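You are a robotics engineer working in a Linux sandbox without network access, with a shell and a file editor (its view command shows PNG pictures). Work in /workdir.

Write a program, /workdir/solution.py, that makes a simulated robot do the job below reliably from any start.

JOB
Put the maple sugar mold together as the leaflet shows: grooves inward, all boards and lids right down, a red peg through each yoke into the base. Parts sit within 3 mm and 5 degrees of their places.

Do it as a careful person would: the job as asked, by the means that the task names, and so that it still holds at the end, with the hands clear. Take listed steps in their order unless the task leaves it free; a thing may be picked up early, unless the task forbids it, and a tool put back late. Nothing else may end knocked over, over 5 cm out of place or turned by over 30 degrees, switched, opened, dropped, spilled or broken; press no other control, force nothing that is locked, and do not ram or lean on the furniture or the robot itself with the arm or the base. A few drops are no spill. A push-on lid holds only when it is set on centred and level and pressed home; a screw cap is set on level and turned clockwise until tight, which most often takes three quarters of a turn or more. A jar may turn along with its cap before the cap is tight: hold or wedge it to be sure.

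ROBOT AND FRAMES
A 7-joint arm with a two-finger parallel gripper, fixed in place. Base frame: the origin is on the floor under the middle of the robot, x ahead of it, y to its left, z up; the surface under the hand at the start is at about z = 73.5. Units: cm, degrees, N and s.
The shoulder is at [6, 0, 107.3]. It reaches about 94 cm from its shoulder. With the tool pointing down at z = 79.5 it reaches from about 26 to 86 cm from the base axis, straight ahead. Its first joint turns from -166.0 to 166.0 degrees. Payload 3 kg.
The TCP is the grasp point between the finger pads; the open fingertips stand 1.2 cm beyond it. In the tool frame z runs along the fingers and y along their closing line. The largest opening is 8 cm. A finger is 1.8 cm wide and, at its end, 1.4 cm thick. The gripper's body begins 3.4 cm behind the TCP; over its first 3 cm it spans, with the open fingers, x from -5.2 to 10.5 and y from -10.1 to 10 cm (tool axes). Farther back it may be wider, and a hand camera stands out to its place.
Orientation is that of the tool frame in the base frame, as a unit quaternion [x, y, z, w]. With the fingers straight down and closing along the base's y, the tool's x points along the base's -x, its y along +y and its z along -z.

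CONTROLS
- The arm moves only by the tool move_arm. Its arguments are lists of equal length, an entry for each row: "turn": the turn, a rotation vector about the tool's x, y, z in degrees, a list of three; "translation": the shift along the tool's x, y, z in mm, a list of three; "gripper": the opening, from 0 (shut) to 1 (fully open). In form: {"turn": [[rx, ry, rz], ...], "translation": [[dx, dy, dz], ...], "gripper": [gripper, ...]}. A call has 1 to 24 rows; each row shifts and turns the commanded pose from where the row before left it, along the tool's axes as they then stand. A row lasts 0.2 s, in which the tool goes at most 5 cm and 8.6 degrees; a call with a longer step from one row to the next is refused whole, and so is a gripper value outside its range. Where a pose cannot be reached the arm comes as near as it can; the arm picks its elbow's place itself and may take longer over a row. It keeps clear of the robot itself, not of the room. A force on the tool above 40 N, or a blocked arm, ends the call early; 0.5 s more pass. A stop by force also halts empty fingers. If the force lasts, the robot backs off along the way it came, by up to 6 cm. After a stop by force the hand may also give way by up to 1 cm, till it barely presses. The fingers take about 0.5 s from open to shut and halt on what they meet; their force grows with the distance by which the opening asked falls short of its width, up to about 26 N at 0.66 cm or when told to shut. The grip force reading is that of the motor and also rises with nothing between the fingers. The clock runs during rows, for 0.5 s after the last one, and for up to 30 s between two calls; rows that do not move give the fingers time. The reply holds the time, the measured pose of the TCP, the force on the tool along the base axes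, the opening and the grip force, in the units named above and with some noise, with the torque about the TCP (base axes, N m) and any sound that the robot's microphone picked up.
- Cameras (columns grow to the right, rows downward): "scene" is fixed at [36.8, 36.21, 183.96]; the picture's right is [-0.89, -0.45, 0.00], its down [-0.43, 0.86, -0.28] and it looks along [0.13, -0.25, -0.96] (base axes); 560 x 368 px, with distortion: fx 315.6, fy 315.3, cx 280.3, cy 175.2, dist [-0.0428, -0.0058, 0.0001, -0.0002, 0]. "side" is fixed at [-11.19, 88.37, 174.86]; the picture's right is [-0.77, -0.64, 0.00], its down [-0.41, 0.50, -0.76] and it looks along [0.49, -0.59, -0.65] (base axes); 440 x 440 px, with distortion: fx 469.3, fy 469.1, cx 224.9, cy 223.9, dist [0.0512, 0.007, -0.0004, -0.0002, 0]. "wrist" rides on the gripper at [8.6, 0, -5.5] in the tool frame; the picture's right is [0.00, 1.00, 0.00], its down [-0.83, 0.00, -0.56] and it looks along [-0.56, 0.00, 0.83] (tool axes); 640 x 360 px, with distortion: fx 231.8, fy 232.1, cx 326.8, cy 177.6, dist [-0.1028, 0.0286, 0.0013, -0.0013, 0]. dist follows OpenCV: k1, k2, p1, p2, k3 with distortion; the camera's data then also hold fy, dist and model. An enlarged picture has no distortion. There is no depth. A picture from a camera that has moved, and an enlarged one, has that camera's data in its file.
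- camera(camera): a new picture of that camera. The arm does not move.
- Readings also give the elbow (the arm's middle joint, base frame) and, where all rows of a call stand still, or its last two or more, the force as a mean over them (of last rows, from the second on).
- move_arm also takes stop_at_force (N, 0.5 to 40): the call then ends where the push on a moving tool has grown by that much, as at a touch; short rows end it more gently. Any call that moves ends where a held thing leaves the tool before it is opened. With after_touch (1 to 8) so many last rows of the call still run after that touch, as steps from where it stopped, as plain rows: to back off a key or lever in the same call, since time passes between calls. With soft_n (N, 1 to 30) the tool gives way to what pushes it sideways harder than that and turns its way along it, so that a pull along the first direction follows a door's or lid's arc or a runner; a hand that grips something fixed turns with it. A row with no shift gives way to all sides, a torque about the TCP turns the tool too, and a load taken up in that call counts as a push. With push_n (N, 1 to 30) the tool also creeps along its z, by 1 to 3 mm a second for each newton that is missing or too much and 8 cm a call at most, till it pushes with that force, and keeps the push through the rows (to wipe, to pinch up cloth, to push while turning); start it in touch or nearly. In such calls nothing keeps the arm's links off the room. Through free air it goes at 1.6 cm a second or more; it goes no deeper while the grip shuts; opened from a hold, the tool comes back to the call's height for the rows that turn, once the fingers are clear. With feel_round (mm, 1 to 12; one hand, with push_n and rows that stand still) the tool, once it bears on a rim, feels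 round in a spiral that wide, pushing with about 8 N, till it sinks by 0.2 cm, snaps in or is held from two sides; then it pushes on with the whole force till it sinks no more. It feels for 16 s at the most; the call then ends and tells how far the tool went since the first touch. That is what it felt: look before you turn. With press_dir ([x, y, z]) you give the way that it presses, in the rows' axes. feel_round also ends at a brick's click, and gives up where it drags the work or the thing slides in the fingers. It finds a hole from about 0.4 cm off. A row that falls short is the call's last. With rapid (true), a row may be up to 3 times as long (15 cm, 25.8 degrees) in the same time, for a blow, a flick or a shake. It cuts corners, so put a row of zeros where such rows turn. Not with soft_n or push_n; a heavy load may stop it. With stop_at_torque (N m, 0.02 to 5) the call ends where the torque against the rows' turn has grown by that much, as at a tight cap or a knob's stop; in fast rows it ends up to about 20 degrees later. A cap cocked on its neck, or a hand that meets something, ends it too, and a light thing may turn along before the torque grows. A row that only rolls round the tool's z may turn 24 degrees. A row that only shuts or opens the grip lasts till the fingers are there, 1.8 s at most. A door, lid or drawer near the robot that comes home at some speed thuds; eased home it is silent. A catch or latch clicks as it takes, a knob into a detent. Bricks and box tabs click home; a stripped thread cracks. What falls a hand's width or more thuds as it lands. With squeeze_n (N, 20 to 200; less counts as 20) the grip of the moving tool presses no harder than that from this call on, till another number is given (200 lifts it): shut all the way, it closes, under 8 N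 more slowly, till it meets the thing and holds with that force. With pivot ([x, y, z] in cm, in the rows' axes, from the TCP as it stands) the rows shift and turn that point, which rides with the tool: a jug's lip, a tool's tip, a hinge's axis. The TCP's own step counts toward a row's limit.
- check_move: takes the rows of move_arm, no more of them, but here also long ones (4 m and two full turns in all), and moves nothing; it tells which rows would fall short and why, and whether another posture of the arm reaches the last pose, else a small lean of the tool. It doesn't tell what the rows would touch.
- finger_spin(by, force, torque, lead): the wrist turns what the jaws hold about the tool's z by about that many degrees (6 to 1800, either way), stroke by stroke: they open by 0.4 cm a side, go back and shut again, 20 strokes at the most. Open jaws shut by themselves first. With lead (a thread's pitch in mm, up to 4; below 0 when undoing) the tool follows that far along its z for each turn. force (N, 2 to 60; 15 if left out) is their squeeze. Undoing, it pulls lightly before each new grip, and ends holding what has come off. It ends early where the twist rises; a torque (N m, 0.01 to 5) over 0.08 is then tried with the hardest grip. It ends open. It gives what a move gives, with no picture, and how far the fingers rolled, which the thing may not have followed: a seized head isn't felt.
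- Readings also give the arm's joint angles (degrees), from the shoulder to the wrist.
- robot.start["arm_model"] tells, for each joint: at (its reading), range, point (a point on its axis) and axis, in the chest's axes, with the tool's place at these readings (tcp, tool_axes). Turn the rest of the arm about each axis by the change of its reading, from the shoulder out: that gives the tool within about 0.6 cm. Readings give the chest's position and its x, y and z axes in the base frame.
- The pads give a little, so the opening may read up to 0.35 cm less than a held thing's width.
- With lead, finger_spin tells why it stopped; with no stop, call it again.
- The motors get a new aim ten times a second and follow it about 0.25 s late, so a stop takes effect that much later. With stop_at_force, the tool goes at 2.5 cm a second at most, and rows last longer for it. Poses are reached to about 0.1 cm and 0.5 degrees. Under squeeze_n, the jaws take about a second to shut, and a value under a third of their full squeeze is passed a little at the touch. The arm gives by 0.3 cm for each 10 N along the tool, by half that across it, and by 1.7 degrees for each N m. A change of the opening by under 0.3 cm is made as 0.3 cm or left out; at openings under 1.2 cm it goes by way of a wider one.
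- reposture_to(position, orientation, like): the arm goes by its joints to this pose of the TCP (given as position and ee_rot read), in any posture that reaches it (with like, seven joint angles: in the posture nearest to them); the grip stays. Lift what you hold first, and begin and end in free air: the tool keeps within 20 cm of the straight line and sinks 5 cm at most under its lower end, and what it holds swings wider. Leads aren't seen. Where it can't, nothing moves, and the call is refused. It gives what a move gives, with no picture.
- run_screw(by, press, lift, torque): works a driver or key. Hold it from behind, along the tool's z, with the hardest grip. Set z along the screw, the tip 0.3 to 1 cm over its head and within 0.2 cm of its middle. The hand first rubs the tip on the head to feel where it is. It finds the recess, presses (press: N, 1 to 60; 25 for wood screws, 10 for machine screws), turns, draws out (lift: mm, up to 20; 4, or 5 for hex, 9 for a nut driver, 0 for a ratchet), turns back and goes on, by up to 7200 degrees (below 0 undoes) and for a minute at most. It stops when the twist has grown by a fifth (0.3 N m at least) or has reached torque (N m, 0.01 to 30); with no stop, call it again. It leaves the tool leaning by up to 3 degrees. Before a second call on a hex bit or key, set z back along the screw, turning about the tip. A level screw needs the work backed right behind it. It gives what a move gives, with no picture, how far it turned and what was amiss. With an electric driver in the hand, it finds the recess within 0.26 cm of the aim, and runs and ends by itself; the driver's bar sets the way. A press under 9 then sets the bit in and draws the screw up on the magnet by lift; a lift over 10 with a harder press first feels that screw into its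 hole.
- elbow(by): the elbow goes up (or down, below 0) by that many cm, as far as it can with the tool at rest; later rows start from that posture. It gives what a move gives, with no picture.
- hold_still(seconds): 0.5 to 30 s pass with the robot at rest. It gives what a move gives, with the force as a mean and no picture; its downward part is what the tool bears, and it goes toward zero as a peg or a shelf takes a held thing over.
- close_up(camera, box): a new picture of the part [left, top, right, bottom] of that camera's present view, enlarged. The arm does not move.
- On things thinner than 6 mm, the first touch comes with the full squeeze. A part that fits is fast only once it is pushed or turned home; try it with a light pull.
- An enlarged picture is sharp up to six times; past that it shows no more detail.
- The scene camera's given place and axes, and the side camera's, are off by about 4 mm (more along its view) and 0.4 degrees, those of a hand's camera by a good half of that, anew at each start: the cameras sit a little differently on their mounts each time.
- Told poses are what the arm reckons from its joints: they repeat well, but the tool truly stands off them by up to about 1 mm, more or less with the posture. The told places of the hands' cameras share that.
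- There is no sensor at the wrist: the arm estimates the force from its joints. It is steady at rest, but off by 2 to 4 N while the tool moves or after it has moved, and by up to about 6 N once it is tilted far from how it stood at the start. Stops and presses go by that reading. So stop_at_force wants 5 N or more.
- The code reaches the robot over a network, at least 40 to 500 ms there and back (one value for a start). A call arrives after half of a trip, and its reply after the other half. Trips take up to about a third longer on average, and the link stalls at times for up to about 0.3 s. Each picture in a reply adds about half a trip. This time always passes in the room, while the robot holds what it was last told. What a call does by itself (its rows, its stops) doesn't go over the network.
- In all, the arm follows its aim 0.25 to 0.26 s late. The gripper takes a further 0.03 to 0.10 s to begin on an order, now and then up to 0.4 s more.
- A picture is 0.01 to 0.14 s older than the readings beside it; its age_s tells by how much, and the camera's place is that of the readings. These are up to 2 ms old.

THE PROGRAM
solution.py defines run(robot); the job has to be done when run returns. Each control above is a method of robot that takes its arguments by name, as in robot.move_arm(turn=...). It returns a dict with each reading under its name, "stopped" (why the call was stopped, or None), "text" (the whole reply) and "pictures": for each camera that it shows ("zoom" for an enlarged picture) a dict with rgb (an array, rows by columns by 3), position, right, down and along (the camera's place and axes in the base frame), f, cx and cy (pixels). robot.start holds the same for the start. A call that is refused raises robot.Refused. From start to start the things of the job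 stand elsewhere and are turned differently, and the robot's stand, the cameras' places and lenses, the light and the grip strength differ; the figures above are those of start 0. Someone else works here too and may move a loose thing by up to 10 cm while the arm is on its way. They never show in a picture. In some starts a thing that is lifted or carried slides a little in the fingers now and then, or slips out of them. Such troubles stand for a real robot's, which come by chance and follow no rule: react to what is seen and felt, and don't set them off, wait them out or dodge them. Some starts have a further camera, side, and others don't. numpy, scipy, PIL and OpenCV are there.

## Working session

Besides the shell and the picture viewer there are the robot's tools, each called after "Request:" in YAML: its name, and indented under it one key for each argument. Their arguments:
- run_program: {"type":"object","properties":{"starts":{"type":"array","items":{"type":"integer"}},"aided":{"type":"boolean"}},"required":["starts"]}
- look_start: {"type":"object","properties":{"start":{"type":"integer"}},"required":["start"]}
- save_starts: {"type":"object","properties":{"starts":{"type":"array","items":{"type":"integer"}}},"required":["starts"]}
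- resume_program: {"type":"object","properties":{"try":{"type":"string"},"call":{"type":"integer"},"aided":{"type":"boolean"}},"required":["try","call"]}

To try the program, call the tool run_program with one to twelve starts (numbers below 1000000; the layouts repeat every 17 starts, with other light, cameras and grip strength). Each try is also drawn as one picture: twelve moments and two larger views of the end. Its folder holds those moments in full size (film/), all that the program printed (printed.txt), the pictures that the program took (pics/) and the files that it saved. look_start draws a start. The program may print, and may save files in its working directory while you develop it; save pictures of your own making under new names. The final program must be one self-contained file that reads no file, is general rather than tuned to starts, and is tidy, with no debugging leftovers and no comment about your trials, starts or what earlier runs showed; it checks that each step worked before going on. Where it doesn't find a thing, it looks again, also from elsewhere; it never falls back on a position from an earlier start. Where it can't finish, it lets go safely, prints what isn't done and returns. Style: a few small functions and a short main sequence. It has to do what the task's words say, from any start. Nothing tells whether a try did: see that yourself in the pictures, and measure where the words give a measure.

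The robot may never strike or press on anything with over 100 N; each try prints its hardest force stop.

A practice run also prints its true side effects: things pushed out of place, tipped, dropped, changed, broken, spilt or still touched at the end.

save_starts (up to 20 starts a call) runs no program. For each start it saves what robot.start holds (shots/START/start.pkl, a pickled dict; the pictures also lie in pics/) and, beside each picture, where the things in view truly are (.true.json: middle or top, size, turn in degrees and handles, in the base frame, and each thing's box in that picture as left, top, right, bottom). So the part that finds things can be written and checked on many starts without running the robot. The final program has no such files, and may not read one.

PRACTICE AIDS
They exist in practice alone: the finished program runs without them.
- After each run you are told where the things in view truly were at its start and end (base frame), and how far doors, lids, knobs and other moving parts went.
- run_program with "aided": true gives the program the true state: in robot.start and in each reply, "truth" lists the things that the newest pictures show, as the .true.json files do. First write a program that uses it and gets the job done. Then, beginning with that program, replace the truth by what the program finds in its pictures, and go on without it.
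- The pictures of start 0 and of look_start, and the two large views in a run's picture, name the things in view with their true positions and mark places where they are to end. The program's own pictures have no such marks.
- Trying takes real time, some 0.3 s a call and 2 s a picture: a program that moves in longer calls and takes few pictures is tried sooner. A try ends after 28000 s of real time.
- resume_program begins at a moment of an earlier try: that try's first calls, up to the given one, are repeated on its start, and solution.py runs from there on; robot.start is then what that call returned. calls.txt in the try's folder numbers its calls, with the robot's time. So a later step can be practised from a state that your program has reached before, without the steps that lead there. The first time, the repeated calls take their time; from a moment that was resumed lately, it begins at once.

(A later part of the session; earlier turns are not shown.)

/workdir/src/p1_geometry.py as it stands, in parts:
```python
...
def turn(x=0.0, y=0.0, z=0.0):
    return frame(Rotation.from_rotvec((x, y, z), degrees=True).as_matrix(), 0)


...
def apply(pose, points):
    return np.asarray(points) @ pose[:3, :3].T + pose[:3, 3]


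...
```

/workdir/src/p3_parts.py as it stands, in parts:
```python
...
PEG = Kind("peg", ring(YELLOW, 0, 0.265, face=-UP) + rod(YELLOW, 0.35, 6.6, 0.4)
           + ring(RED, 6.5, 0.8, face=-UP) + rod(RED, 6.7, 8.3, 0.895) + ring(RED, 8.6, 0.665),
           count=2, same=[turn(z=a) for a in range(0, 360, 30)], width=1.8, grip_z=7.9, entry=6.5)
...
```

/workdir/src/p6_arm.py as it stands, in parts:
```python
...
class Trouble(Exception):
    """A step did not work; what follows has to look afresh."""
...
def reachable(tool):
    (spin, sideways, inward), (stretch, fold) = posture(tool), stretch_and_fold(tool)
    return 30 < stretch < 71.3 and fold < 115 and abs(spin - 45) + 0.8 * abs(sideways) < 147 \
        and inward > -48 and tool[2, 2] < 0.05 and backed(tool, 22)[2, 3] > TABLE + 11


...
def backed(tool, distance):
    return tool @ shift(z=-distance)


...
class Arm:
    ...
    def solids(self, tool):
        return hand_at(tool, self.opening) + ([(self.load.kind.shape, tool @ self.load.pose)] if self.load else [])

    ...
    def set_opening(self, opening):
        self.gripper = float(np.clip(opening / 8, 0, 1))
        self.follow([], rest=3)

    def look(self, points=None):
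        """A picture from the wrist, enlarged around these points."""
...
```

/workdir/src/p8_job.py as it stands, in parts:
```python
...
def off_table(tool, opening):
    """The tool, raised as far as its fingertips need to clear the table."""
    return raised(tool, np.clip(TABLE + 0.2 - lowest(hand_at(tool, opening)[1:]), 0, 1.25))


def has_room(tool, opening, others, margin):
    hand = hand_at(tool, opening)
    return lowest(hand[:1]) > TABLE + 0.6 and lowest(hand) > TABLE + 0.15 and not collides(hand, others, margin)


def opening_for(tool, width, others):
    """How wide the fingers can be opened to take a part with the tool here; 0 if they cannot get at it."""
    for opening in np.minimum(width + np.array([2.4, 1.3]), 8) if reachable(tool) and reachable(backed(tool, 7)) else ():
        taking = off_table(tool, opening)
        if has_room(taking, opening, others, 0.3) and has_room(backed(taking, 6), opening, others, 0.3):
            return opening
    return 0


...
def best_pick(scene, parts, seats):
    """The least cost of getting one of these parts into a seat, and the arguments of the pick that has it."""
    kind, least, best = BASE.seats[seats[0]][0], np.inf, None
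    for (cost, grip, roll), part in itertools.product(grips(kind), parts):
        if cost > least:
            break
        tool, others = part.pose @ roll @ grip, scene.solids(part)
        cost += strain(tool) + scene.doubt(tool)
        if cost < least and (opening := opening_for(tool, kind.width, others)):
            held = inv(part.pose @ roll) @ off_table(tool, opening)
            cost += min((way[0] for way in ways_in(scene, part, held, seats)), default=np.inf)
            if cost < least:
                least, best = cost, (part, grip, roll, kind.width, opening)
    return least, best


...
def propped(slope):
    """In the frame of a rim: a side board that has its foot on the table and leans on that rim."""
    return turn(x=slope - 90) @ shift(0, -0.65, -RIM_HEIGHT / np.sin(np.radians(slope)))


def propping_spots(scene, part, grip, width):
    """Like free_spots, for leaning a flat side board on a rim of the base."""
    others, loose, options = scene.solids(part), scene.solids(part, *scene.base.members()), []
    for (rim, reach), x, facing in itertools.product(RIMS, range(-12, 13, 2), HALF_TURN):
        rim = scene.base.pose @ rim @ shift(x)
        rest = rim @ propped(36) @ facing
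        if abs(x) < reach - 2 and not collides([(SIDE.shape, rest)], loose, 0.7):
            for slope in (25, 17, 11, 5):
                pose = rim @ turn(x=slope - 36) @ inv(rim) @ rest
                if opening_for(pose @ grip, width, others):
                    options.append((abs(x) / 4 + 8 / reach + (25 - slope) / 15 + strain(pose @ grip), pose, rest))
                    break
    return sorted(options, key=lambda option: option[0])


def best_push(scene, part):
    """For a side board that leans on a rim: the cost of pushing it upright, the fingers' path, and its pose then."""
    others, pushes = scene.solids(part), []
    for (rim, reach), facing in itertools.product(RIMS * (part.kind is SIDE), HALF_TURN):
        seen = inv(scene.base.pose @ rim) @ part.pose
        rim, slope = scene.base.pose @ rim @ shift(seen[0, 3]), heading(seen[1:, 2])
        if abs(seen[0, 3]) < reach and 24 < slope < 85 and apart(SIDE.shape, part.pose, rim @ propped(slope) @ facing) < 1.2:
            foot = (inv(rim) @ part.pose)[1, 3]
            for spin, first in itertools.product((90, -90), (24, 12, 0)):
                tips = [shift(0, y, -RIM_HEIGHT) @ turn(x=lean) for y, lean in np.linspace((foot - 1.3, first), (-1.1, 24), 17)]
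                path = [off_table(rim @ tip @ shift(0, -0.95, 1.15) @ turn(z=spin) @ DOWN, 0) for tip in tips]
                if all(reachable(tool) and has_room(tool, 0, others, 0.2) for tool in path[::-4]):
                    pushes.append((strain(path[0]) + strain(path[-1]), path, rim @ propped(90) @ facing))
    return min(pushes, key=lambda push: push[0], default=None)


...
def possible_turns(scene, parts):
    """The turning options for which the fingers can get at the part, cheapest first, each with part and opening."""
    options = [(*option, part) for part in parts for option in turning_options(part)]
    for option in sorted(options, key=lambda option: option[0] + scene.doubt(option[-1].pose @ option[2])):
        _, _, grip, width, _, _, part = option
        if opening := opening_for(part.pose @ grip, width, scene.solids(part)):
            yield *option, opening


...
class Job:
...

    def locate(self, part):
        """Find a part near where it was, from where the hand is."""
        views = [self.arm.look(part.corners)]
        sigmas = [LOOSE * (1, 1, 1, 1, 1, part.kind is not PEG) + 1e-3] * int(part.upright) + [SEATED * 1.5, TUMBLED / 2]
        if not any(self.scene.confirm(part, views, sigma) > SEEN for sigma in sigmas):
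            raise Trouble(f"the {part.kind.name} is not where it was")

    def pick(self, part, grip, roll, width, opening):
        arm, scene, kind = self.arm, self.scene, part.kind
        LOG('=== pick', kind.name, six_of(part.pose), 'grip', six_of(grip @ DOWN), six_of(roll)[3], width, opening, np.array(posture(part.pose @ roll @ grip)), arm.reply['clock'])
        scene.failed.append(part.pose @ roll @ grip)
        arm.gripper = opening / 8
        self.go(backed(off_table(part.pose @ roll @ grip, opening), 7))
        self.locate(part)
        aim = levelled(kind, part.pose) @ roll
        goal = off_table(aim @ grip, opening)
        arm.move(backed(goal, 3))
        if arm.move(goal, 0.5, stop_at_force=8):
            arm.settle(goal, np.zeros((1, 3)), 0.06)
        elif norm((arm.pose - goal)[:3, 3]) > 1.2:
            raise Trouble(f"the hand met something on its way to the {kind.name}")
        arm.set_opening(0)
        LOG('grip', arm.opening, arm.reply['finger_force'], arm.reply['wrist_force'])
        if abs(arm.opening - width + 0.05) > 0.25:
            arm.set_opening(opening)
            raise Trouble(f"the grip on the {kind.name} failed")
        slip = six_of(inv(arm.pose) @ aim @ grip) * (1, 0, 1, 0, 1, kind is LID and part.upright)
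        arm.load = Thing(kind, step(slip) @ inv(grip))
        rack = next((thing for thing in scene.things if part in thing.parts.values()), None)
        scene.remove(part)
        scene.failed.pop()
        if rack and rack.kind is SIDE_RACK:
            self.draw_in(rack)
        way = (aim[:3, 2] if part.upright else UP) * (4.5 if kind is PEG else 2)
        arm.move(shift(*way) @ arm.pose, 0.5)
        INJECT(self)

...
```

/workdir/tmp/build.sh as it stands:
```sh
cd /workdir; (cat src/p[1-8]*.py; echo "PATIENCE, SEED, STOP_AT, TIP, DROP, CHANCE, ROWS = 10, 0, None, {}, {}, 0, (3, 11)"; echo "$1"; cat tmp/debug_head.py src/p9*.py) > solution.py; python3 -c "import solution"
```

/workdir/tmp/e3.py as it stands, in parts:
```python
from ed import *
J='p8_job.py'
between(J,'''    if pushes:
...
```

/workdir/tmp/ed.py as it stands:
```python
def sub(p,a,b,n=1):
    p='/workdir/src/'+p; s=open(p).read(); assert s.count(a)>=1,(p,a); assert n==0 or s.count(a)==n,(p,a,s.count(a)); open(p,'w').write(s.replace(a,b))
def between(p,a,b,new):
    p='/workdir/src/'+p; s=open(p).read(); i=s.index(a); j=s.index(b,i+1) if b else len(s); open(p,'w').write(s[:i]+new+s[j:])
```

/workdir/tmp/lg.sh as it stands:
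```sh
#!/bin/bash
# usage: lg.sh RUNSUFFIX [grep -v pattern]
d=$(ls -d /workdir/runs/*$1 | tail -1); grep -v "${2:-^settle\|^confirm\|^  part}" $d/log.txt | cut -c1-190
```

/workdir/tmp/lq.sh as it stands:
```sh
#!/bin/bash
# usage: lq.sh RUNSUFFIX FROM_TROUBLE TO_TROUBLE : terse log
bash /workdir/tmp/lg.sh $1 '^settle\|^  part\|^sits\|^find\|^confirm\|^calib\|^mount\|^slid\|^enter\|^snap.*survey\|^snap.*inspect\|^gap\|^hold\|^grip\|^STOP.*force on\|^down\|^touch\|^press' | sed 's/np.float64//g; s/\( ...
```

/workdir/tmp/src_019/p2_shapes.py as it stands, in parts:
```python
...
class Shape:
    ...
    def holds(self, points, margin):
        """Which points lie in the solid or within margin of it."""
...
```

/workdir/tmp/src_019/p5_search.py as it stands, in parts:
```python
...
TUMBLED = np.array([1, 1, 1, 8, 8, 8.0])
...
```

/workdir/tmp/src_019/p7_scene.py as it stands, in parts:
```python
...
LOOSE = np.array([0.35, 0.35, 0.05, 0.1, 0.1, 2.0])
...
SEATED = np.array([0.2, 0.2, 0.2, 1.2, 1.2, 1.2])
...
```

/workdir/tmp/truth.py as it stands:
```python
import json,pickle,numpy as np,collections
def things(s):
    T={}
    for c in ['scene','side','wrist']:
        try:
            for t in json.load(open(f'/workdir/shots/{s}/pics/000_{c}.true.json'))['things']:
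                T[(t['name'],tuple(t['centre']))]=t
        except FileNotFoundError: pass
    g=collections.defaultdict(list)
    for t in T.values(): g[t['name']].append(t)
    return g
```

```bash
cd /workdir/tmp; bash lg.sh 022_start6 '^settle\|^  part\|^sits\|^find\|^confirm [^s]\|^calib\|^mount\|^snap\|confirm side board rack\|^route' | sed 's/np.float64//g' | sed -n '12,62p'; echo; bash lq.sh 022_start15
```

```text
confirm side board 0.76 887 [-0.02 0.06 -0. 0.29 -0.3 0.13]
confirm side board 0.11 708 [ 0.08 0.17 0.01 0.33 0.13 -1.07]
seek side board 0.84 [61.05 39.28 74.26] 0.87 [ 63.95 38.88 74.17 63.55 -77.27 -77.55]
=== pick side board [ 63.95 38.88 74.15 63.63 -77.43 -77.43] grip [ 2.6 -0.1 2.8 0. 132.71 121.61] 0.00 5.60 8.00 [44.84 3.55 3.53] 138.10
confirm side board 0.84 493 [-0.04 -0. 0.06 0.04 0.12 -0.09] #4
grip 5.57 25.30 [-0.1, -1.0, -0.5]
=== set down [59.25 20.65 75.98 78.54 10.88 13.23] [177.18 -15.92 0.52]
hold 0.83 288 [ 0.09 -0. -0.02 -0.16 -0.21 0.19] 5.57 #5
STOP stopped in row 10: the force on the tool chang [-0.5, 0.4, 0.7] [62.44, 18.96, 77.42] 181.30
down [ 0.04 -0.22 0.04 0.07 0.01 0.09] [-0.5, 0.4, 0.7] [-11.9, 44.3, 34.8, 110.1, -58.4, 48.2, -134.5]
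=== push [59.37 20.23 74.24 53.72 7.43 14.62] [82.81 0.07 -0.04] [ 86.29 -23.88 1.52]
confirm side board 0.16 595 [ 0.27 0.25 0.06 3.08 1.55 -0.55] #6
confirm side board 0.30 592 [-0.02 0.9 0.36 7.21 5.96 0.82] #6
TROUBLE the side board is not where it was 192.10
confirm side board 0.58 2086 [-0.02 1.45 -0.06 0.03 0.09 -0.02]
confirm side board 0.76 1726 [-0.01 0.02 -0.01 -0.12 -0.38 -0.09]
confirm side board 0.06 1037 [-0.34 0.09 0.03 -0.32 -1.04 0.06]
seek side board 0.76 [60.04 19.32 75.52] 0.84 [59.32 21.71 74.12 63.92 8.84 14.06]
=== pick side board [59.32 21.71 74.12 63.92 8.84 14.06] grip [ 0. 0.6 2.8 -90. 0. 0. ] 0.00 5.60 8.00 [ -4.15 -25.59 1.85] 244.90
confirm side board 0.86 375 [-0.04 -0. 0.03 -0.18 0.16 -0.17] #10
grip 0.00 15.50 [-0.5, 1.1, 1.8]
STOP stopped in row 1: the force on the tool passed [-0.6, -0.3, 1.2] [59.87, 19.5, 77.24] 281.60
TROUBLE the grip on the side board failed 281.60
confirm side board 0.76 2228 [ 0.16 0.05 0.13 0.02 -0.08 0.18]
confirm side board 0.81 1411 [ 0.01 0.03 -0.03 -0.05 -0.29 -0.03]
=== pick side board [59.43 21.74 74.28 63.78 8.93 14.01] grip [ 0.09 0.59 2.8 -89.86 5.89 -5.89] 0.00 5.60 8.00 [ -5.82 -25. 9.68] 303.40
confirm side board 0.91 412 [-0.01 -0.12 -0.18 -0.32 -0.08 -0.16] #11
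grip 5.54 24.70 [-1.5, 0.1, -0.2]
=== set down [59.34 20.52 74.95 64.75 8.97 14.06] [ -5.08 -24.16 9.37]
hold 0.92 232 [ 0.06 0.04 0.04 0.34 -0.07 0.28] 5.54 #12
down [ 0.04 -0.26 -0.18 0.06 0.06 0.42] [-1.0, -0.9, 1.7] [5.1, 40.4, 20.7, 108.8, -46.7, 55.5, 43.2]
=== push [59.41 20.24 74.22 53.82 7.45 14.61] [82.81 0.17 -0.04] [ 86.3 -23.77 1.52]
confirm side board 0.85 591 [-0.18 0.53 -0.37 6.41 1.72 -0.19] #13
TROUBLE the side board does not lean on the base 354.10
confirm side board 0.84 1900 [ 0.05 0.06 0.14 0.02 -0.01 -0.07]
confirm side board 0.75 895 [ 0. 0.07 -0.01 0.26 -0.51 0.03]
=== pick side board [59.25 21.01 74.27 60.45 8.15 14.1 ] grip [ 2.69 0.59 2.8 -89.86 5.89 -5.89] 0.00 5.60 6.90 [ -5.65 -28.44 9.58] 375.10
confirm side board 0.87 381 [-0.08 -0.02 -0.12 -0.2 0.31 -0.15] #14
grip 0.00 18.80 [-0.9, 0.1, 0.6]
TROUBLE the grip on the side board failed 410.60
confirm side board 0.38 2073 [-0.09 0.53 -0.11 0.04 -0.04 0.03]
confirm side board 0.78 1728 [ 0.01 0.03 -0.03 0. -0.39 -0.06]
confirm side board 0.07 1037 [-0.33 -0.07 0.02 -0.56 -1.15 -0.28]
seek side board 0.74 [59.11 21.74 74.24] 0.90 [58.56 24.46 74.2 90.06 9.25 9.44]
=== pick side board [58.56 24.46 74.15 89.65 9.34 9.34] grip [ 0. -0.1 2.8 -95. 0. 0. ] 0.00 5.60 6.90 [-10.34 -4.92 0.9 ] 463.00
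confirm side board 0.83 369 [-0.04 -0. 0.07 0.04 0.13 -0.03] #18
grip 5.57 24.80 [0.8, -0.5, -0.2]
=== set down [59.44 20.33 74.93 64.76 8.92 13.9 ] [ -3.25 -29.75 1.94]
hold 0.82 228 [-0.01 0.06 -0.03 0.11 -0.19 0.21] 5.57 #19
STOP stopped in row 10: the force on the tool chang [-0.9, 0.2, 0.3] [60.01, 18.37, 76.87] 502.00
down [ 0.05 -0.15 -0.08 0.14 0.19 0.14] [-0.9, 0.2, 0.3] [4.2, 39.9, 21.9, 112.2, -59.5, 53.2, 52.8]

spread [(0.0), (0.1), (0.1), (0.0), (0.0)]
pick side [ 67.1 45.7 74.2 0.0 -0.1 -91.0] grip [ 0 0 4.7 0 0 180 ] 0.0 1.3 3.7 [52.1 -0.1 -0.0] 77.9
insert 1 96.5
INJECTED 6 [64.7, 41.6, 91.0]
TROUBLE the side fell out of the fingers 101.0
seek side 0.4 [64.7 41.6 76.3 ] 0.1 [65.2 44.5 73.3 4.7 8.7 92.0]
snap 3 seek #1 #2 #3
seek side 0 [ 97.1 -19.2 83.3] 0.1 [ 98.4 13.4 83.8 -107.8 124.3 -45.6]
snap 4 seek #4 #5 #6
seek side 0 [56.3 18.5 78.4] 0.0 [55.9 18.7 75.7 2.9 -1.6 7.4]
snap 5 seek #7 #8 #9
seek side 0 [57.1 12.7 78.6] 0.1 [ 58.5 19.2 80.4 13.7 -166.4 -30.4]
snap 6 seek #10 #11 #12
pick side [72.5 45.5 74.2 -0.1 0.0 88.7] grip [ 0 0 4.7 0 0 0 ] -3.0 1.3 3.7 [54.2 -1.8 -2.4] 251.6
insert 0 276.5
TROUBLE no side can be got at 306.7
seek side 0.6 [67.9 43.7 76.2] 0.9 [ 65.1 43.8 76.3 -71.4 68.8 -67.2]
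snap 9 seek #18 #19 #20
pick side [ 65.1 43.8 76.2 -70.2 67.8 -67.8] grip [ 0 -0.8 2.8 0 127.2 -127.2] 0.0 5.6 8.0 [56.6 0 0 ] 388.8
set down [ 55.5 25.2 74.9 -6.6 93.3 -145.7] [-16.7 -23.6 7.1]
push [ 55.5 24.9 74.1 -5.6 78.7 -153.7] [69.1 0.2 -0.0] [ 72.6 -22.6 7.1]
pushed [-0.1 0.0 -0.1 0.0 0.2 0.0] [-1.9, 5.5, 1.2]
pick side [ 56.0 21.9 73.6 0 0.3 -171.9] grip [ 0 0 4.7 0 0 180 ] 0.0 1.3 3.7 [-15.5 0.2 -0.0] 457.9
insert 1 475.4
pick cross [ 54.3 46.8 74.1 0.2 0.1 144.7] grip [ 0 0 3.7 0 0 0 ] 0.0 0.8 2.1 [100.6 0.1 0.1] 501.6
set down [60 1 73.5 0 0 90 ] [88.9 0.1 0 ]
```

```bash
cd /workdir/tmp; cat > t34.py <<'EOF'
import numpy as np, itertools
def sim(s0,th0,mu,h=2.4):
    th=np.radians(th0); u=np.stack([np.cos(th),np.sin(th)],-1); n=np.stack([-np.sin(th),np.cos(th)],-1)
    p=np.array([0,h])+(2.8-s0)[:,None]*u+0.65*n; v=0*p; w=0*th; I=(5.6**2+1.3**2)/12; dt=5e-5; k=3e5; c=500
    for _ in range(16000):
        u=np.stack([np.cos(th),np.sin(th)],-1); n=np.stack([-np.sin(th),np.cos(th)],-1)
        F=np.zeros_like(p); F[:,1]=-981; T=0*th
        E=np.array([0,h])-p; s=(E*u).sum(1)+2.8
        foot=-2.8*u-0.65*n
        for r,nn,d in ((foot,np.array([0,1.])+0*n,-(p+foot)[:,1]),(E,n,((E*n).sum(1)+0.65)*(s<5.6))):
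            vel=v+w[:,None]*np.stack([-r[:,1],r[:,0]],-1); t=np.stack([nn[:,1],-nn[:,0]],-1)
            N=np.where(d>0,np.maximum(0,k*d-c*(vel*nn).sum(1)),0)
            f=N[:,None]*nn-(np.clip(3000*(vel*t).sum(1),-mu*N,mu*N))[:,None]*t
            F+=f; T+=r[:,0]*f[:,1]-r[:,1]*f[:,0]
        v=v+F*dt; w=w+T/I*dt; p=p+v*dt; th=th+w*dt
    return np.degrees(th)
S=(2.95,3.1,3.4,3.7,4.1,4.5); T=(25,17,11,5); M=(0.25,0.3,0.35,0.4,0.5)
g=np.array(list(itertools.product(M,T,S)))
r=sim(g[:,2],g[:,1],g[:,0]).reshape(len(M),len(T),len(S)).round().astype(int)
print(S)
for m,a in zip(M,r): print(m,*[f'{t}:{x.tolist()}' for t,x in zip(T,a)])
EOF
python3 t34.py
```

```text
(2.95, 3.1, 3.4, 3.7, 4.1, 4.5)
0.25 25:[18, 17, 10, -12, 27, 29] 17:[22, 23, 19, 3, 27, 29] 11:[9, 21, 21, 8, 27, 28] 5:[-7, 10, 22, 11, 26, 28]
0.3 25:[29, 29, 30, 31, 32, 31] 17:[29, 30, 30, 31, 32, 31] 11:[30, 30, 30, 31, 32, 30] 5:[30, 30, 30, 31, 31, 30]
0.35 25:[38, 38, 37, 37, 34, 31] 17:[39, 39, 37, 36, 34, 31] 11:[39, 40, 37, 36, 34, 31] 5:[38, 40, 37, 36, 33, 31]
0.4 25:[47, 46, 42, 38, 35, 32] 17:[47, 46, 42, 38, 35, 31] 11:[47, 46, 42, 38, 34, 31] 5:[47, 46, 41, 38, 34, 31]
0.5 25:[49, 47, 43, 39, 35, 32] 17:[49, 47, 43, 39, 35, 32] 11:[49, 47, 43, 39, 35, 32] 5:[49, 47, 43, 39, 35, 31]
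```

```bash
cd /workdir/tmp; grep -A3 "=== push" ../runs/022_start15/log.txt | cut -c1-150; cat > e4.py <<'EOF'
from ed import *
J='p8_job.py'
sub(J,'''    for opening in np.minimum(width + np.array([2.4, 1.3]), 8) if reachable(tool) and reachable(backed(tool, 7)) else ():
        taking = off_table(tool, opening)
        if has_room(taking, opening, others, 0.3) and has_room(backed(taking, 6), opening, others, 0.3):
            return opening
    return 0
''','''    if reachable(tool) and reachable(backed(tool, 7)):
        taking = off_table(tool, width + 1.3)
        for opening in (min(width + 2.4, 8), width + 1.3):
            if has_room(taking, opening, others, 0.3) and has_room(backed(taking, 6), opening, others, 0.3):
                return opening
    return 0


def bites(kind, grip, width):
    """Whether both finger pads get a fair hold on the part."""
    pads = [[(x, side * (width / 2 - 0.2), z) for x in (-0.7, 0, 0.7) for z in (0, 0.8)] for side in (1, -1)]
    return all(kind.shape.holds(apply(grip, pad), 0.1).any() for pad in pads)
''')
sub(J,'''            if cost < least:
                least, best''','''            if cost < least and bites(kind, held, kind.width):
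                least, best''')
sub(J,'''        _, _, grip, width, _, _, part = option
        if opening := opening_for(part.pose @ grip, width, scene.solids(part)):''','''        _, _, grip, width, held, _, part = option
        if bites(part.kind, held, width) and (opening := opening_for(part.pose @ grip, width, scene.solids(part))):''')
sub(J,'''            arm.set_opening(opening)
            raise Trouble(f"the grip''','''            arm.set_opening(arm.opening + (arm.opening > 0.3))
            raise Trouble(f"the grip''')
sub(J,'''        rest = rim @ propped(36) @ facing
''','''        rest = rim @ propped(27) @ facing
''')
sub(J,'rim @ turn(x=slope - 36) @ inv(rim) @ rest','rim @ turn(x=slope - 31.5) @ propped(31.5) @ facing')
sub(J,'for slope in (25, 17, 11, 5)','for slope in (27, 22, 17, 11, 5)')
sub(J,'(25 - slope) / 15','(27 - slope) / 15')
sub(J,'(24, 12, 0))','(24, 12, 0, -12))')
sub(J,'24 < slope < 85','23 < slope < 85')
sub(J,'''    def locate(self, part):
        """Find a part near where it was, from where the hand is."""
        views = [self.arm.look(part.corners)]
        sigmas = [LOOSE * (1, 1, 1, 1, 1, part.kind is not PEG) + 1e-3] * int(part.upright) + [SEATED * 1.5, TUMBLED / 2]
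''','''    def locate(self, part, *sigmas):
        """Find a part near where it was, within the first of these spreads that fits."""
        views = [self.arm.look(part.corners)]
''')
sub(J,'''        self.locate(part)
        aim =''','''        self.locate(part, *[LOOSE * (1, 1, 1, 1, 1, kind is not PEG) + 1e-3] * int(part.upright), SEATED * 1.5, TUMBLED / 2)
        aim =''')
sub(J,'''        self.locate(part)
        if not (push''','''        self.locate(part, TUMBLED / 3, TUMBLED / 2)
        if not (push''')
EOF
python3 e4.py; python3 t31.py
```

```text
=== push [ 55.54 24.94 74.16 -5.6 78.76 -153.73] [69.19 0.25 -0.07] [ 72.6 -22.65 7.13]
confirm side board 0.94 323 [ 0.06 -0.02 -0.08 -2.19 -0.25 -0.02] #23
pushed [-0.13 0.01 -0.12 0.01 0.27 0.09] [-1.9, 5.5, 1.2]
=== pick side board [ 56.02 21.95 73.62 -0.07 0.38 -171.92] grip [ 0. 0. 4.7 0. -0. 180. ] 0.00 1.30 3.70 [-15.58 0.26 -0.04] 457.90
0 [24, 0, 16, 0] [0, 0, 16, 0] [24, 0, 0, 0] 119 4
1 [5, 0, 6, 0] [0, 0, 6, 0] [5, 0, 0, 0] 22 1
2 [26, 2, 13, 0] [0, 2, 13, 0] [26, 0, 0, 0] -159 5
3 [10, 0, 4, 0] [0, 0, 4, 0] [16, 0, 0, 0] 126 3
4 [8, 0, 24, 0] [0, 0, 26, 0] [8, 0, 0, 0] 32 4
5 [8, 0, 14, 0] [0, 0, 18, 0] [8, 0, 0, 0] -124 4
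6 [13, 0, 12, 0] [0, 0, 20, 0] [13, 0, 0, 0] 16 4
7 [2, 0, 0, 0] [0, 0, 0, 0] [2, 0, 0, 0] -91 1
8 [10, 0, 11, 0] [0, 0, 11, 0] [10, 0, 0, 0] 90 2
9 [12, 0, 14, 0] [0, 0, 14, 4] [12, 0, 0, 4] -81 3
10 [14, 0, 8, 0] [0, 0, 8, 0] [26, 0, 0, 0] -155 3
11 [20, 0, 0, 3] [0, 0, 0, 2] [20, 0, 0, 2] -144 3
12 [2, 0, 3, 0] [0, 0, 6, 0] [2, 0, 0, 0] -94 1
13 [6, 0, 14, 0] [0, 0, 14, 0] [6, 0, 0, 0] 24 3
14 [11, 0, 12, 0] [0, 0, 12, 2] [11, 0, 0, 0] -84 2
15 [14, 0, 20, 0] [0, 0, 26, 0] [14, 0, 0, 0] 8 4
16 [15, 0, 14, 0] [0, 0, 26, 0] [15, 2, 0, 0] 25 4
```

```bash
cd /workdir; bash tmp/build.sh "DROP={'side board':(1,)}; STOP_AT='cross board'; PATIENCE=6"
```

```text
(no output)
```

Request:
run_program:
  starts: [6,10,1,5]

```text
start 6: the program ran to its end; ended at 595 s after 255 calls; force stops 1, the hardest at 40 N; side effects: none; picture: runs/023_start6/film.png
truly, at the start (base frame, cm): sugar mold base middle [62.1, 11.0, 74.7], turned 16.0 degrees; grooved side board middle [74.9, 43.9, 76.9], turned -95.0 degrees; grooved side board middle [69.5, 44.4, 76.9], turned 85.0 degrees; cross board middle [51.0, 42.1, 76.5], turned -94.0 degrees; cross board middle [50.7, 38.0, 76.5], turned -94.0 degrees; cross board middle [50.4, 33.8, 76.5], turned -94.0 degrees; cross board middle [50.2, 29.6, 76.5], turned -94.0 degrees; cross board middle [49.9, 25.4, 76.5], turned -94.0 degrees; dark yoke middle [49.2, -11.2, 75.1], turned 102.0 degrees; red peg middle [62.5, -33.2, 78.4], turned -72.0 degrees; dark yoke middle [53.2, -19.7, 75.1], turned -95.0 degrees; red peg middle [67.2, -31.6, 78.4], turned -72.0 degrees; press lid middle [63.1, -10.7, 75.3], turned -69.0 degrees; press lid middle [67.1, -22.6, 75.3], turned -97.0 degrees; press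 lid middle [81.9, -10.7, 75.3], turned -68.0 degrees; press lid middle [79.7, -20.9, 75.3], turned -114.0 degrees
truly, at the end (base frame, cm): sugar mold base middle [62.0, 11.5, 74.7], turned 16.0 degrees; grooved side board middle [61.2, 14.6, 77.9], turned 16.0 degrees; grooved side board middle [60.9, 2.4, 75.3], turned 16.0 degrees; cross board middle [51.0, 42.1, 76.5], turned -94.0 degrees; cross board middle [50.7, 38.0, 76.5], turned -94.0 degrees; cross board middle [50.4, 33.8, 76.5], turned -94.0 degrees; cross board middle [50.2, 29.6, 76.5], turned -94.0 degrees; cross board middle [49.9, 25.4, 76.5], turned -94.0 degrees; dark yoke middle [49.2, -11.2, 75.1], turned 102.0 degrees; red peg middle [62.5, -33.2, 78.4], turned -72.0 degrees; dark yoke middle [53.2, -19.7, 75.1], turned -95.0 degrees; red peg middle [67.2, -31.6, 78.4], turned -72.0 degrees; press lid middle [63.1, -10.7, 75.3], turned -69.0 degrees; press lid middle [67.1, -22.6, 75.3], turned -97.0 degrees; press lid middle [81.9, -10.7, 75.3], turned -68.0 degrees; press lid middle [79.7, -20.9, 75.3], turned -114.0 degrees
87 0 the side board fell out of the fingers
206 0 the side board is not where it was
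292 0 the base is not where it was
376 1 the side board had to be pulled clear
484 1 the side board is not where it was
590 1 the side board had to be pulled clear
done 1 595.2

start 10: the program ran to its end; ended at 697 s after 285 calls; force stops 0; side effects: none; picture: runs/023_start10/film.png
truly, at the start (base frame, cm): sugar mold base middle [61.3, 13.2, 74.7], turned -155.0 degrees; grooved side board middle [72.3, 42.5, 76.9], turned -91.0 degrees; grooved side board middle [66.9, 42.6, 76.9], turned 89.0 degrees; cross board middle [57.8, 52.9, 76.5], turned -109.0 degrees; cross board middle [56.5, 48.9, 76.5], turned -109.0 degrees; cross board middle [55.1, 44.9, 76.5], turned -109.0 degrees; cross board middle [53.8, 40.9, 76.5], turned -109.0 degrees; cross board middle [52.5, 36.9, 76.5], turned -109.0 degrees; dark yoke middle [50.2, -4.8, 75.1], turned -82.0 degrees; red peg middle [65.5, -22.6, 78.4], turned -122.0 degrees; dark yoke middle [51.8, -16.9, 75.1], turned -122.0 degrees; red peg middle [69.8, -25.2, 78.4], turned -122.0 degrees; press lid middle [67.7, -6.7, 75.3], turned -76.0 degrees; press lid middle [63.3, -14.7, 75.3], turned -88.0 degrees; press lid middle [84.7, -5.9, 75.3], turned -90.0 degrees; press lid middle [80.2, -14.5, 75.3], turned -70.0 degrees
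truly, at the end (base frame, cm): sugar mold base middle [61.4, 13.0, 74.7], turned -155.0 degrees; grooved side board middle [58.2, 20.2, 75.5], turned -155.0 degrees; grooved side board middle [62.7, 10.1, 77.9], turned -155.0 degrees; cross board middle [57.8, 52.9, 76.5], turned -109.0 degrees; cross board middle [56.5, 48.9, 76.5], turned -109.0 degrees; cross board middle [55.1, 44.9, 76.5], turned -109.0 degrees; cross board middle [53.8, 40.9, 76.5], turned -109.0 degrees; cross board middle [52.5, 36.9, 76.5], turned -109.0 degrees; dark yoke middle [50.2, -4.8, 75.1], turned -82.0 degrees; red peg middle [65.5, -22.6, 78.4], turned -122.0 degrees; dark yoke middle [51.8, -16.9, 75.1], turned -122.0 degrees; red peg middle [69.8, -25.2, 78.4], turned -122.0 degrees; press lid middle [67.7, -6.7, 75.3], turned -76.0 degrees; press lid middle [63.3, -14.7, 75.3], turned -88.0 degrees; press lid middle [84.7, -5.9, 75.3], turned -90.0 degrees; press lid middle [80.2, -14.5, 75.3], turned -70.0 degrees
90 0 the side board fell out of the fingers
253 1 the side board had to be pulled clear
346 1 the side board had to be pulled clear
439 1 the side board had to be pulled clear
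581 1 the grip on the side board failed
690 1 the side board had to be pulled clear
done 1 696.6

start 1: the program ran to its end; ended at 225 s after 115 calls; force stops 0; side effects: none; picture: runs/023_start1/film.png
truly, at the start (base frame, cm): sugar mold base middle [60.7, 9.2, 74.7], turned 22.0 degrees; grooved side board middle [75.6, 39.9, 76.9], turned -78.0 degrees; grooved side board middle [70.3, 38.7, 76.9], turned 102.0 degrees; cross board middle [58.3, 41.2, 76.5], turned -83.0 degrees; cross board middle [58.8, 37.1, 76.5], turned -83.0 degrees; cross board middle [59.2, 32.9, 76.5], turned -83.0 degrees; cross board middle [59.7, 28.7, 76.5], turned -83.0 degrees; cross board middle [60.2, 24.5, 76.5], turned -83.0 degrees; dark yoke middle [55.3, -6.7, 75.1], turned -117.0 degrees; red peg middle [53.8, -26.9, 78.4], turned -68.0 degrees; dark yoke middle [49.3, -18.9, 75.1], turned -85.0 degrees; red peg middle [58.5, -25.0, 78.4], turned -68.0 degrees; press lid middle [68.1, -13.3, 75.3], turned -82.0 degrees; press lid middle [68.2, -22.0, 75.3], turned -90.0 degrees; press lid middle [76.7, -9.2, 75.3], turned -101.0 degrees; press lid middle [79.5, -22.2, 75.3], turned -53.0 degrees
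truly, at the end (base frame, cm): sugar mold base middle [60.7, 9.1, 74.7], turned 22.0 degrees; grooved side board middle [61.8, 6.2, 77.9], turned -157.0 degrees; grooved side board middle [59.4, 12.1, 77.9], turned 23.0 degrees; cross board middle [58.3, 41.2, 76.5], turned -83.0 degrees; cross board middle [58.8, 37.1, 76.5], turned -83.0 degrees; cross board middle [59.2, 32.9, 76.5], turned -83.0 degrees; cross board middle [59.7, 28.7, 76.5], turned -83.0 degrees; cross board middle [58.0, -15.0, 75.9], turned -120.0 degrees; dark yoke middle [55.3, -6.7, 75.1], turned -117.0 degrees; red peg middle [53.8, -26.9, 78.4], turned -68.0 degrees; dark yoke middle [49.3, -18.9, 75.1], turned -85.0 degrees; red peg middle [58.5, -25.0, 78.4], turned -68.0 degrees; press lid middle [68.1, -13.3, 75.3], turned -82.0 degrees; press lid middle [68.2, -22.0, 75.3], turned -90.0 degrees; press lid middle [76.7, -9.2, 75.3], turned -101.0 degrees; press lid middle [79.5, -22.2, 75.3], turned -53.0 degrees
89 0 the side board fell out of the fingers
done 2 224.5

start 5: the program crashed; ended at 277 s after 143 calls; force stops 0; side effects: none; picture: runs/023_start5/film.png
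truly, at the start (base frame, cm): sugar mold base middle [55.8, -33.0, 74.7], turned -124.0 degrees; grooved side board middle [86.8, -16.5, 76.9], turned -134.0 degrees; grooved side board middle [83.0, -12.7, 76.9], turned 46.0 degrees; cross board middle [66.7, 5.1, 76.5], turned -123.0 degrees; cross board middle [64.4, 1.6, 76.5], turned -123.0 degrees; cross board middle [62.2, -1.9, 76.5], turned -123.0 degrees; cross board middle [59.9, -5.4, 76.5], turned -123.0 degrees; cross board middle [57.6, -9.0, 76.5], turned -123.0 degrees; dark yoke middle [35.2, -32.3, 75.1], turned 159.0 degrees; red peg middle [25.1, -63.7, 78.4], turned -96.0 degrees; dark yoke middle [23.6, -43.2, 75.1], turned -122.0 degrees; red peg middle [30.1, -64.2, 78.4], turned -96.0 degrees; press lid middle [39.7, -47.8, 75.3], turned -128.0 degrees; press lid middle [34.8, -56.3, 75.3], turned -142.0 degrees; press lid middle [46.2, -54.6, 75.3], turned -135.0 degrees; press lid middle [50.8, -69.1, 75.3], turned -143.0 degrees
truly, at the end (base frame, cm): sugar mold base middle [55.8, -33.4, 74.7], turned -124.0 degrees; grooved side board middle [58.4, -35.3, 77.9], turned -124.0 degrees; grooved side board middle [53.2, -31.7, 77.9], turned 56.0 degrees; cross board middle [66.7, 5.1, 76.5], turned -123.0 degrees; cross board middle [64.4, 1.6, 76.5], turned -123.0 degrees; cross board middle [62.2, -1.9, 76.5], turned -123.0 degrees; cross board middle [59.9, -5.4, 76.5], turned -123.0 degrees; cross board middle [43.9, -28.0, 75.9], turned -129.0 degrees; dark yoke middle [35.2, -32.3, 75.1], turned 159.0 degrees; red peg middle [25.1, -63.7, 78.4], turned -96.0 degrees; dark yoke middle [23.6, -43.2, 75.1], turned -122.0 degrees; red peg middle [30.1, -64.2, 78.4], turned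 -96.0 degrees; press lid middle [39.7, -47.8, 75.3], turned -128.0 degrees; press lid middle [34.8, -56.3, 75.3], turned -142.0 degrees; press lid middle [46.2, -54.6, 75.3], turned -135.0 degrees; press lid middle [50.8, -69.1, 75.3], turned -143.0 degrees
86 0 the side board fell out of the fingers
Traceback (most recent call last):
  File "solution.py", line 1678, in run
    job.leave()
    ~~~~~~~~~^^
  File "solution.py", line 1605, in leave
    self.put_aside()
    ~~~~~~~~~~~~~~^^
  File "solution.py", line 1424, in put_aside
    if spot and self.set_down(*spot[1:]):
                ~~~~~~~~~~~~~^^^^^^^^^^^
  File "solution.py", line 1407, in set_down
    self.go(raised(pose, 5) @ inv(arm.load.pose))
    ~~~~~~~^^^^^^^^^^^^^^^^^^^^^^^^^^^^^^^^^^^^^^
  File "solution.py", line 1224, in go
    self.arm.travel(goal, self.scene.solids())
    ~~~~~~~~~~~~~~~^^^^^^^^^^^^^^^^^^^^^^^^^^^
  File "solution.py", line 748, in travel
    if not self.follow(sum(best[1], []), rest=1):
           ~~~~~~~~~~~^^^^^^^^^^^^^^^^^^^^^^^^^^
  File "solution.py", line 716, in follow
    raise Trouble(f"the {name} fell out of the fingers")
<run_path>.Trouble: the cross board fell out of the fingers
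```

```bash
cd /workdir/tmp; bash lg.sh 023_start6 '^settle\|^  part\|^sits\|^find\|^confirm [^s]\|^calib\|^mount\|^snap\|confirm side board rack\|^route\|^slid\|^enter\|^gap\|^hold\|^STOP.*chang' | sed 's/np.float64//g; s/side board/side/' | sed -n '14,70p' | cut -c1-150; echo; bash lq.sh 023_start10
```

```text
seek side 0.77 [61.43 39.87 74.66] 0.86 [ 64.32 39.23 74.17 62.44 -78.52 -78.95]
=== pick side [ 64.32 39.23 74.15 62.61 -78.77 -78.77] grip [ 2.6 -0.1 2.8 0. 132.71 121.61] 0.00 5.60 8.00 [42.8 3.67 3.4 ] 135.10
confirm side 0.80 493 [-0.03 -0. 0.06 0.03 0.02 -0.12] #4
grip 5.57 24.60 [-0.6, -0.3, 0.2]
=== set down [ 64.79 1.21 74.97 12.95 -92.98 -137.98] [13.36 26.26 6.51]
down [ 0.01 -0.08 -0.07 -0.22 -0.06 -0.09] [-0.1, -0.3, -0.2] [-30.3, 40.3, 27.5, 116.2, 11.9, 38.7, -33.0]
=== push [ 64.93 0.73 74.26 12.08 -86.71 -141.64] [-72.78 0.05 0. ] [-77.31 23.47 5.27]
confirm side 0.75 598 [ 0.14 0.14 -0.08 2.2 0.68 -0.08] #6
pushed [-0.06 0.08 -0.07 0.02 0.15 0.15] [1.8, -3.1, -1.4]
=== pick side [ 63.9 4.97 73.69 0.01 0.07 -164.16] grip [ 0. 0. 4.7 0. -0. 180. ] 0.00 1.30 3.70 [10.94 0.05 -0. ] 199.20
confirm side 0.26 203 [-0.97 -0.62 -0.01 -0. -0. 0.52] #7
confirm side 0.40 235 [-0.31 -0.64 -0.35 -3.87 0.18 0.52] #7
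confirm side 0.45 366 [-0.15 -0.63 -0.33 -4.84 0.56 0.47] #7
TROUBLE the side is not where it was 206.80
confirm side 0.24 1239 [-0.13 -0.27 -0.06 0. -0. 0.56]
confirm side 0.78 1728 [ 0. 0.02 -0.03 -0.05 -0.34 -0.06]
confirm side 0.08 1040 [-0.36 -0.13 0.03 -0.66 -0.78 -0.52]
seek side 0.80 [63.3 6.6 76.52] 0.85 [ 64.17 3.87 76.61 17.08 -118.56 -118.43]
=== pick side [74.71 44.06 74.35 -0.14 -0.04 85. ] grip [ 0. 0. 4.7 0. -8. 0. ] -3.00 1.30 3.70 [52.44 4.38 -7.32] 256.10
confirm side 0.92 331 [ 0.1 -0.28 -0.03 -0.07 -0.01 -0.01] #11
grip 1.30 24.90 [-0.2, -0.1, 0.0]
=== insert 1 281.80
TROUBLE the base is not where it was 292.40
confirm side 0.81 1852 [ 0.09 0.14 0.05 -0.03 0.02 0.01]
=== insert 1 316.90
=== drag side [ 64.26 4.01 76.65 17.04 -118.5 -118.45] [-2.35 -9.72 -0. ] [ 0. 0. -0.]
touch -0.20 [0.4, -0.6, 0.5]
press -0.21 [-2.6, -1.0, 7.0]
dragged [-2.31 -9.85 -3.47] [1.1, 0.1, 0.0]
TROUBLE the side had to be pulled clear 376.90
confirm side 0.08 896 [-0.55 -0.22 -0.06 -1.22 -1.83 -1.04]
confirm side 0.02 719 [-0.23 0.02 -0. 0.05 -0.84 -1.11]
seek side 0.70 [62.24 3.24 75.67] 0.81 [ 62.88 0.76 74.09 11.78 -84.24 -142.97]
=== push [ 62.88 0.76 74.09 11.78 -84.24 -142.97] [-72.74 -0.31 -0.05] [-77.19 23.09 5.29]
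confirm side 0.74 598 [ 0.02 -0.06 -0.01 -0.04 0.02 -0.01] #21
pushed [-0.02 0. -0.02 -0.02 0.2 0.32] [1.5, -1.1, -1.1]
=== pick side [ 61.76 4.71 73.57 0. -0.46 -164.14] grip [ 0. 0. 4.7 0. -0. 0. ] 0.00 1.30 3.70 [191.01 -0.32 -0.02] 470.30
confirm side 0.27 203 [ 0.5 -0.06 -0. -0. 0.01 -0.32] #22
confirm side 0.43 210 [ 0.54 -0.18 -0.28 -1.53 -2.4 -0.18] #22
confirm side 0.45 212 [ 0.66 -0.25 -0.13 -3.67 -3.57 -0.18] #22
TROUBLE the side is not where it was 484.70
confirm side 0.28 1187 [-0.06 -0.11 0.01 0.02 -0.01 0.08]
confirm side 0.09 1766 [ 0.04 -0.19 -0. 0.59 1.05 0.45]
confirm side 0.04 1044 [-0.37 -0.07 -0.03 0.63 -1.46 0.24]
seek side 0.84 [61.17 6.54 76.53] 0.87 [ 61.99 3.81 76.6 16.32 -119. -118.94]
=== drag side [ 61.99 3.81 76.6 16.26 -118.95 -118.95] [-2.49 -9.68 -0. ] [ 0. 0. -0.]
untangle [-66.2, 37.2, 76.3, 125.8, -46.4, 54.6, -148.4]
touch -0.15 [-0.7, -0.9, 0.1]
press -0.16 [-3.4, -1.0, 7.3]
STOP stopped in row 10: the force on the tool passe [-1.2, -1.4, 0.5] [60.56, 2.87, 78.22] 589.20
dragged [-0.67 -3.63 -0.33] [-1.2, -1.4, 0.5]
TROUBLE the side had to be pulled clear 590.40

spread [(0.0), (0.0), (0.0), (0.0), (0.0)]
pick side [72.3 42.3 74.3 -0.1 0.1 89.1] grip [ 0 0 4.7 0 0 0 ] 0.0 1.3 3.7 [56.6 -0.1 0.0] 71.0
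insert 0 85.7
INJECTED 10 [65.8, 26.7, 91.3]
TROUBLE the side fell out of the fingers 90.6
seek side 0.7 [71.1 28.2 76.4] 0.8 [68.7 29.7 76.3 78.1 48.9 48.7 ]
snap 3 seek #1 #2 #3
pick side [ 66.8 42.0 74.4 -0.1 -0.1 -91.1] grip [ 0 0 4.7 0 0 180 ] 0.0 1.3 3.7 [54.1 -0.1 0.1 ] 138.4
set down [ 60 -1 73.5 0 0 180 ] [ 1.0 0 0.1]
pick side [ 60 -1 73.5 0 0 180 ] grip [ 0 0 4.7 0 0 0 ] 0.0 1.3 3.7 [181.0 0 0 ] 186.7
insert 0 202.9
drag side [68.7 29.7 76.3 78.1 48.9 48.7 ] [-14.9 -0.7 0 ] [ 0 0 -0.]
dragged [-14.8 -0.6 -1.4 ] [3.7, -0.4, 4.7]
TROUBLE the side had to be pulled clear 253.6
seek side 0.8 [59.1 27.7 75.3] 0.8 [57.4 30.1 75.2 87.9 23.7 30.7]
snap 6 seek #11 #12 #13
drag side [57.4 30.1 75.2 87.9 23.7 30.7] [ 0.2 -2.9 0 ] [ 0 0 -0.]
dragged [ 0.2 -2.7 -0.1] [0.3, 4.0, 8.5]
TROUBLE the side had to be pulled clear 346.6
seek side 0.8 [59.4 25.1 75.2] 0.8 [57.7 27.3 75.1 87.3 26.9 33.4 ]
snap 9 seek #15 #16 #17
drag side [57.7 27.3 75.1 87.3 26.9 33.4 ] [-9.8 -1.4 0 ] [ 0 0 -0.]
dragged [-9.9 -1.4 -1.1] [1.9, -1.4, 9.3]
TROUBLE the side had to be pulled clear 439.3
seek side 0.8 [52.1 23.9 74.3 ] 0.8 [50.3 26.1 74.1 86.0 29.9 30 ]
snap 12 seek #19 #20 #21
pick side [50.3 26.1 74.1 86.3 30.0 30.0] grip [ 0 0.6 2.8 -90 0 0 ] 0.0 5.6 8.0 [10.8 0 0 ] 505.7
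untangle [-48.9, 32.1, 75.9, 133.4, -44.0, 47.8, -149.7]
set down [57.0 22.2 74.5 62.2 13.7 22.6] [ 3.8 -26.6 -2.0]
push [56.8 22.8 74.1 62.2 13.7 22.6] [88.6 0.2 -0.1] [ 93.6 -23.6 -1.6]
pushed [0 0 0 0 0.2 0.0] [-0.9, 0.0, 0.1]
pick side [58.6 18.8 73.5 0.3 0 25.2 ] grip [ 0 0 4.7 0 0 180 ] 0.0 1.3 3.7 [185.4 0.2 -0.1] 566.9
TROUBLE the grip on the side failed 581.3
seek side 0.8 [59.4 17.4 76.6] 0.8 [58.2 20.0 76.5 87.9 19.8 20.0]
snap 15 seek #27 #28 #29
drag side [58.2 20.0 76.5 88.3 19.9 19.9] [-4.3 9.0 0 ] [ 0 0 -0.]
dragged [-4.2 9.1 -3.2] [1.6, -2.8, 2.0]
TROUBLE the side had to be pulled clear 690.8
```

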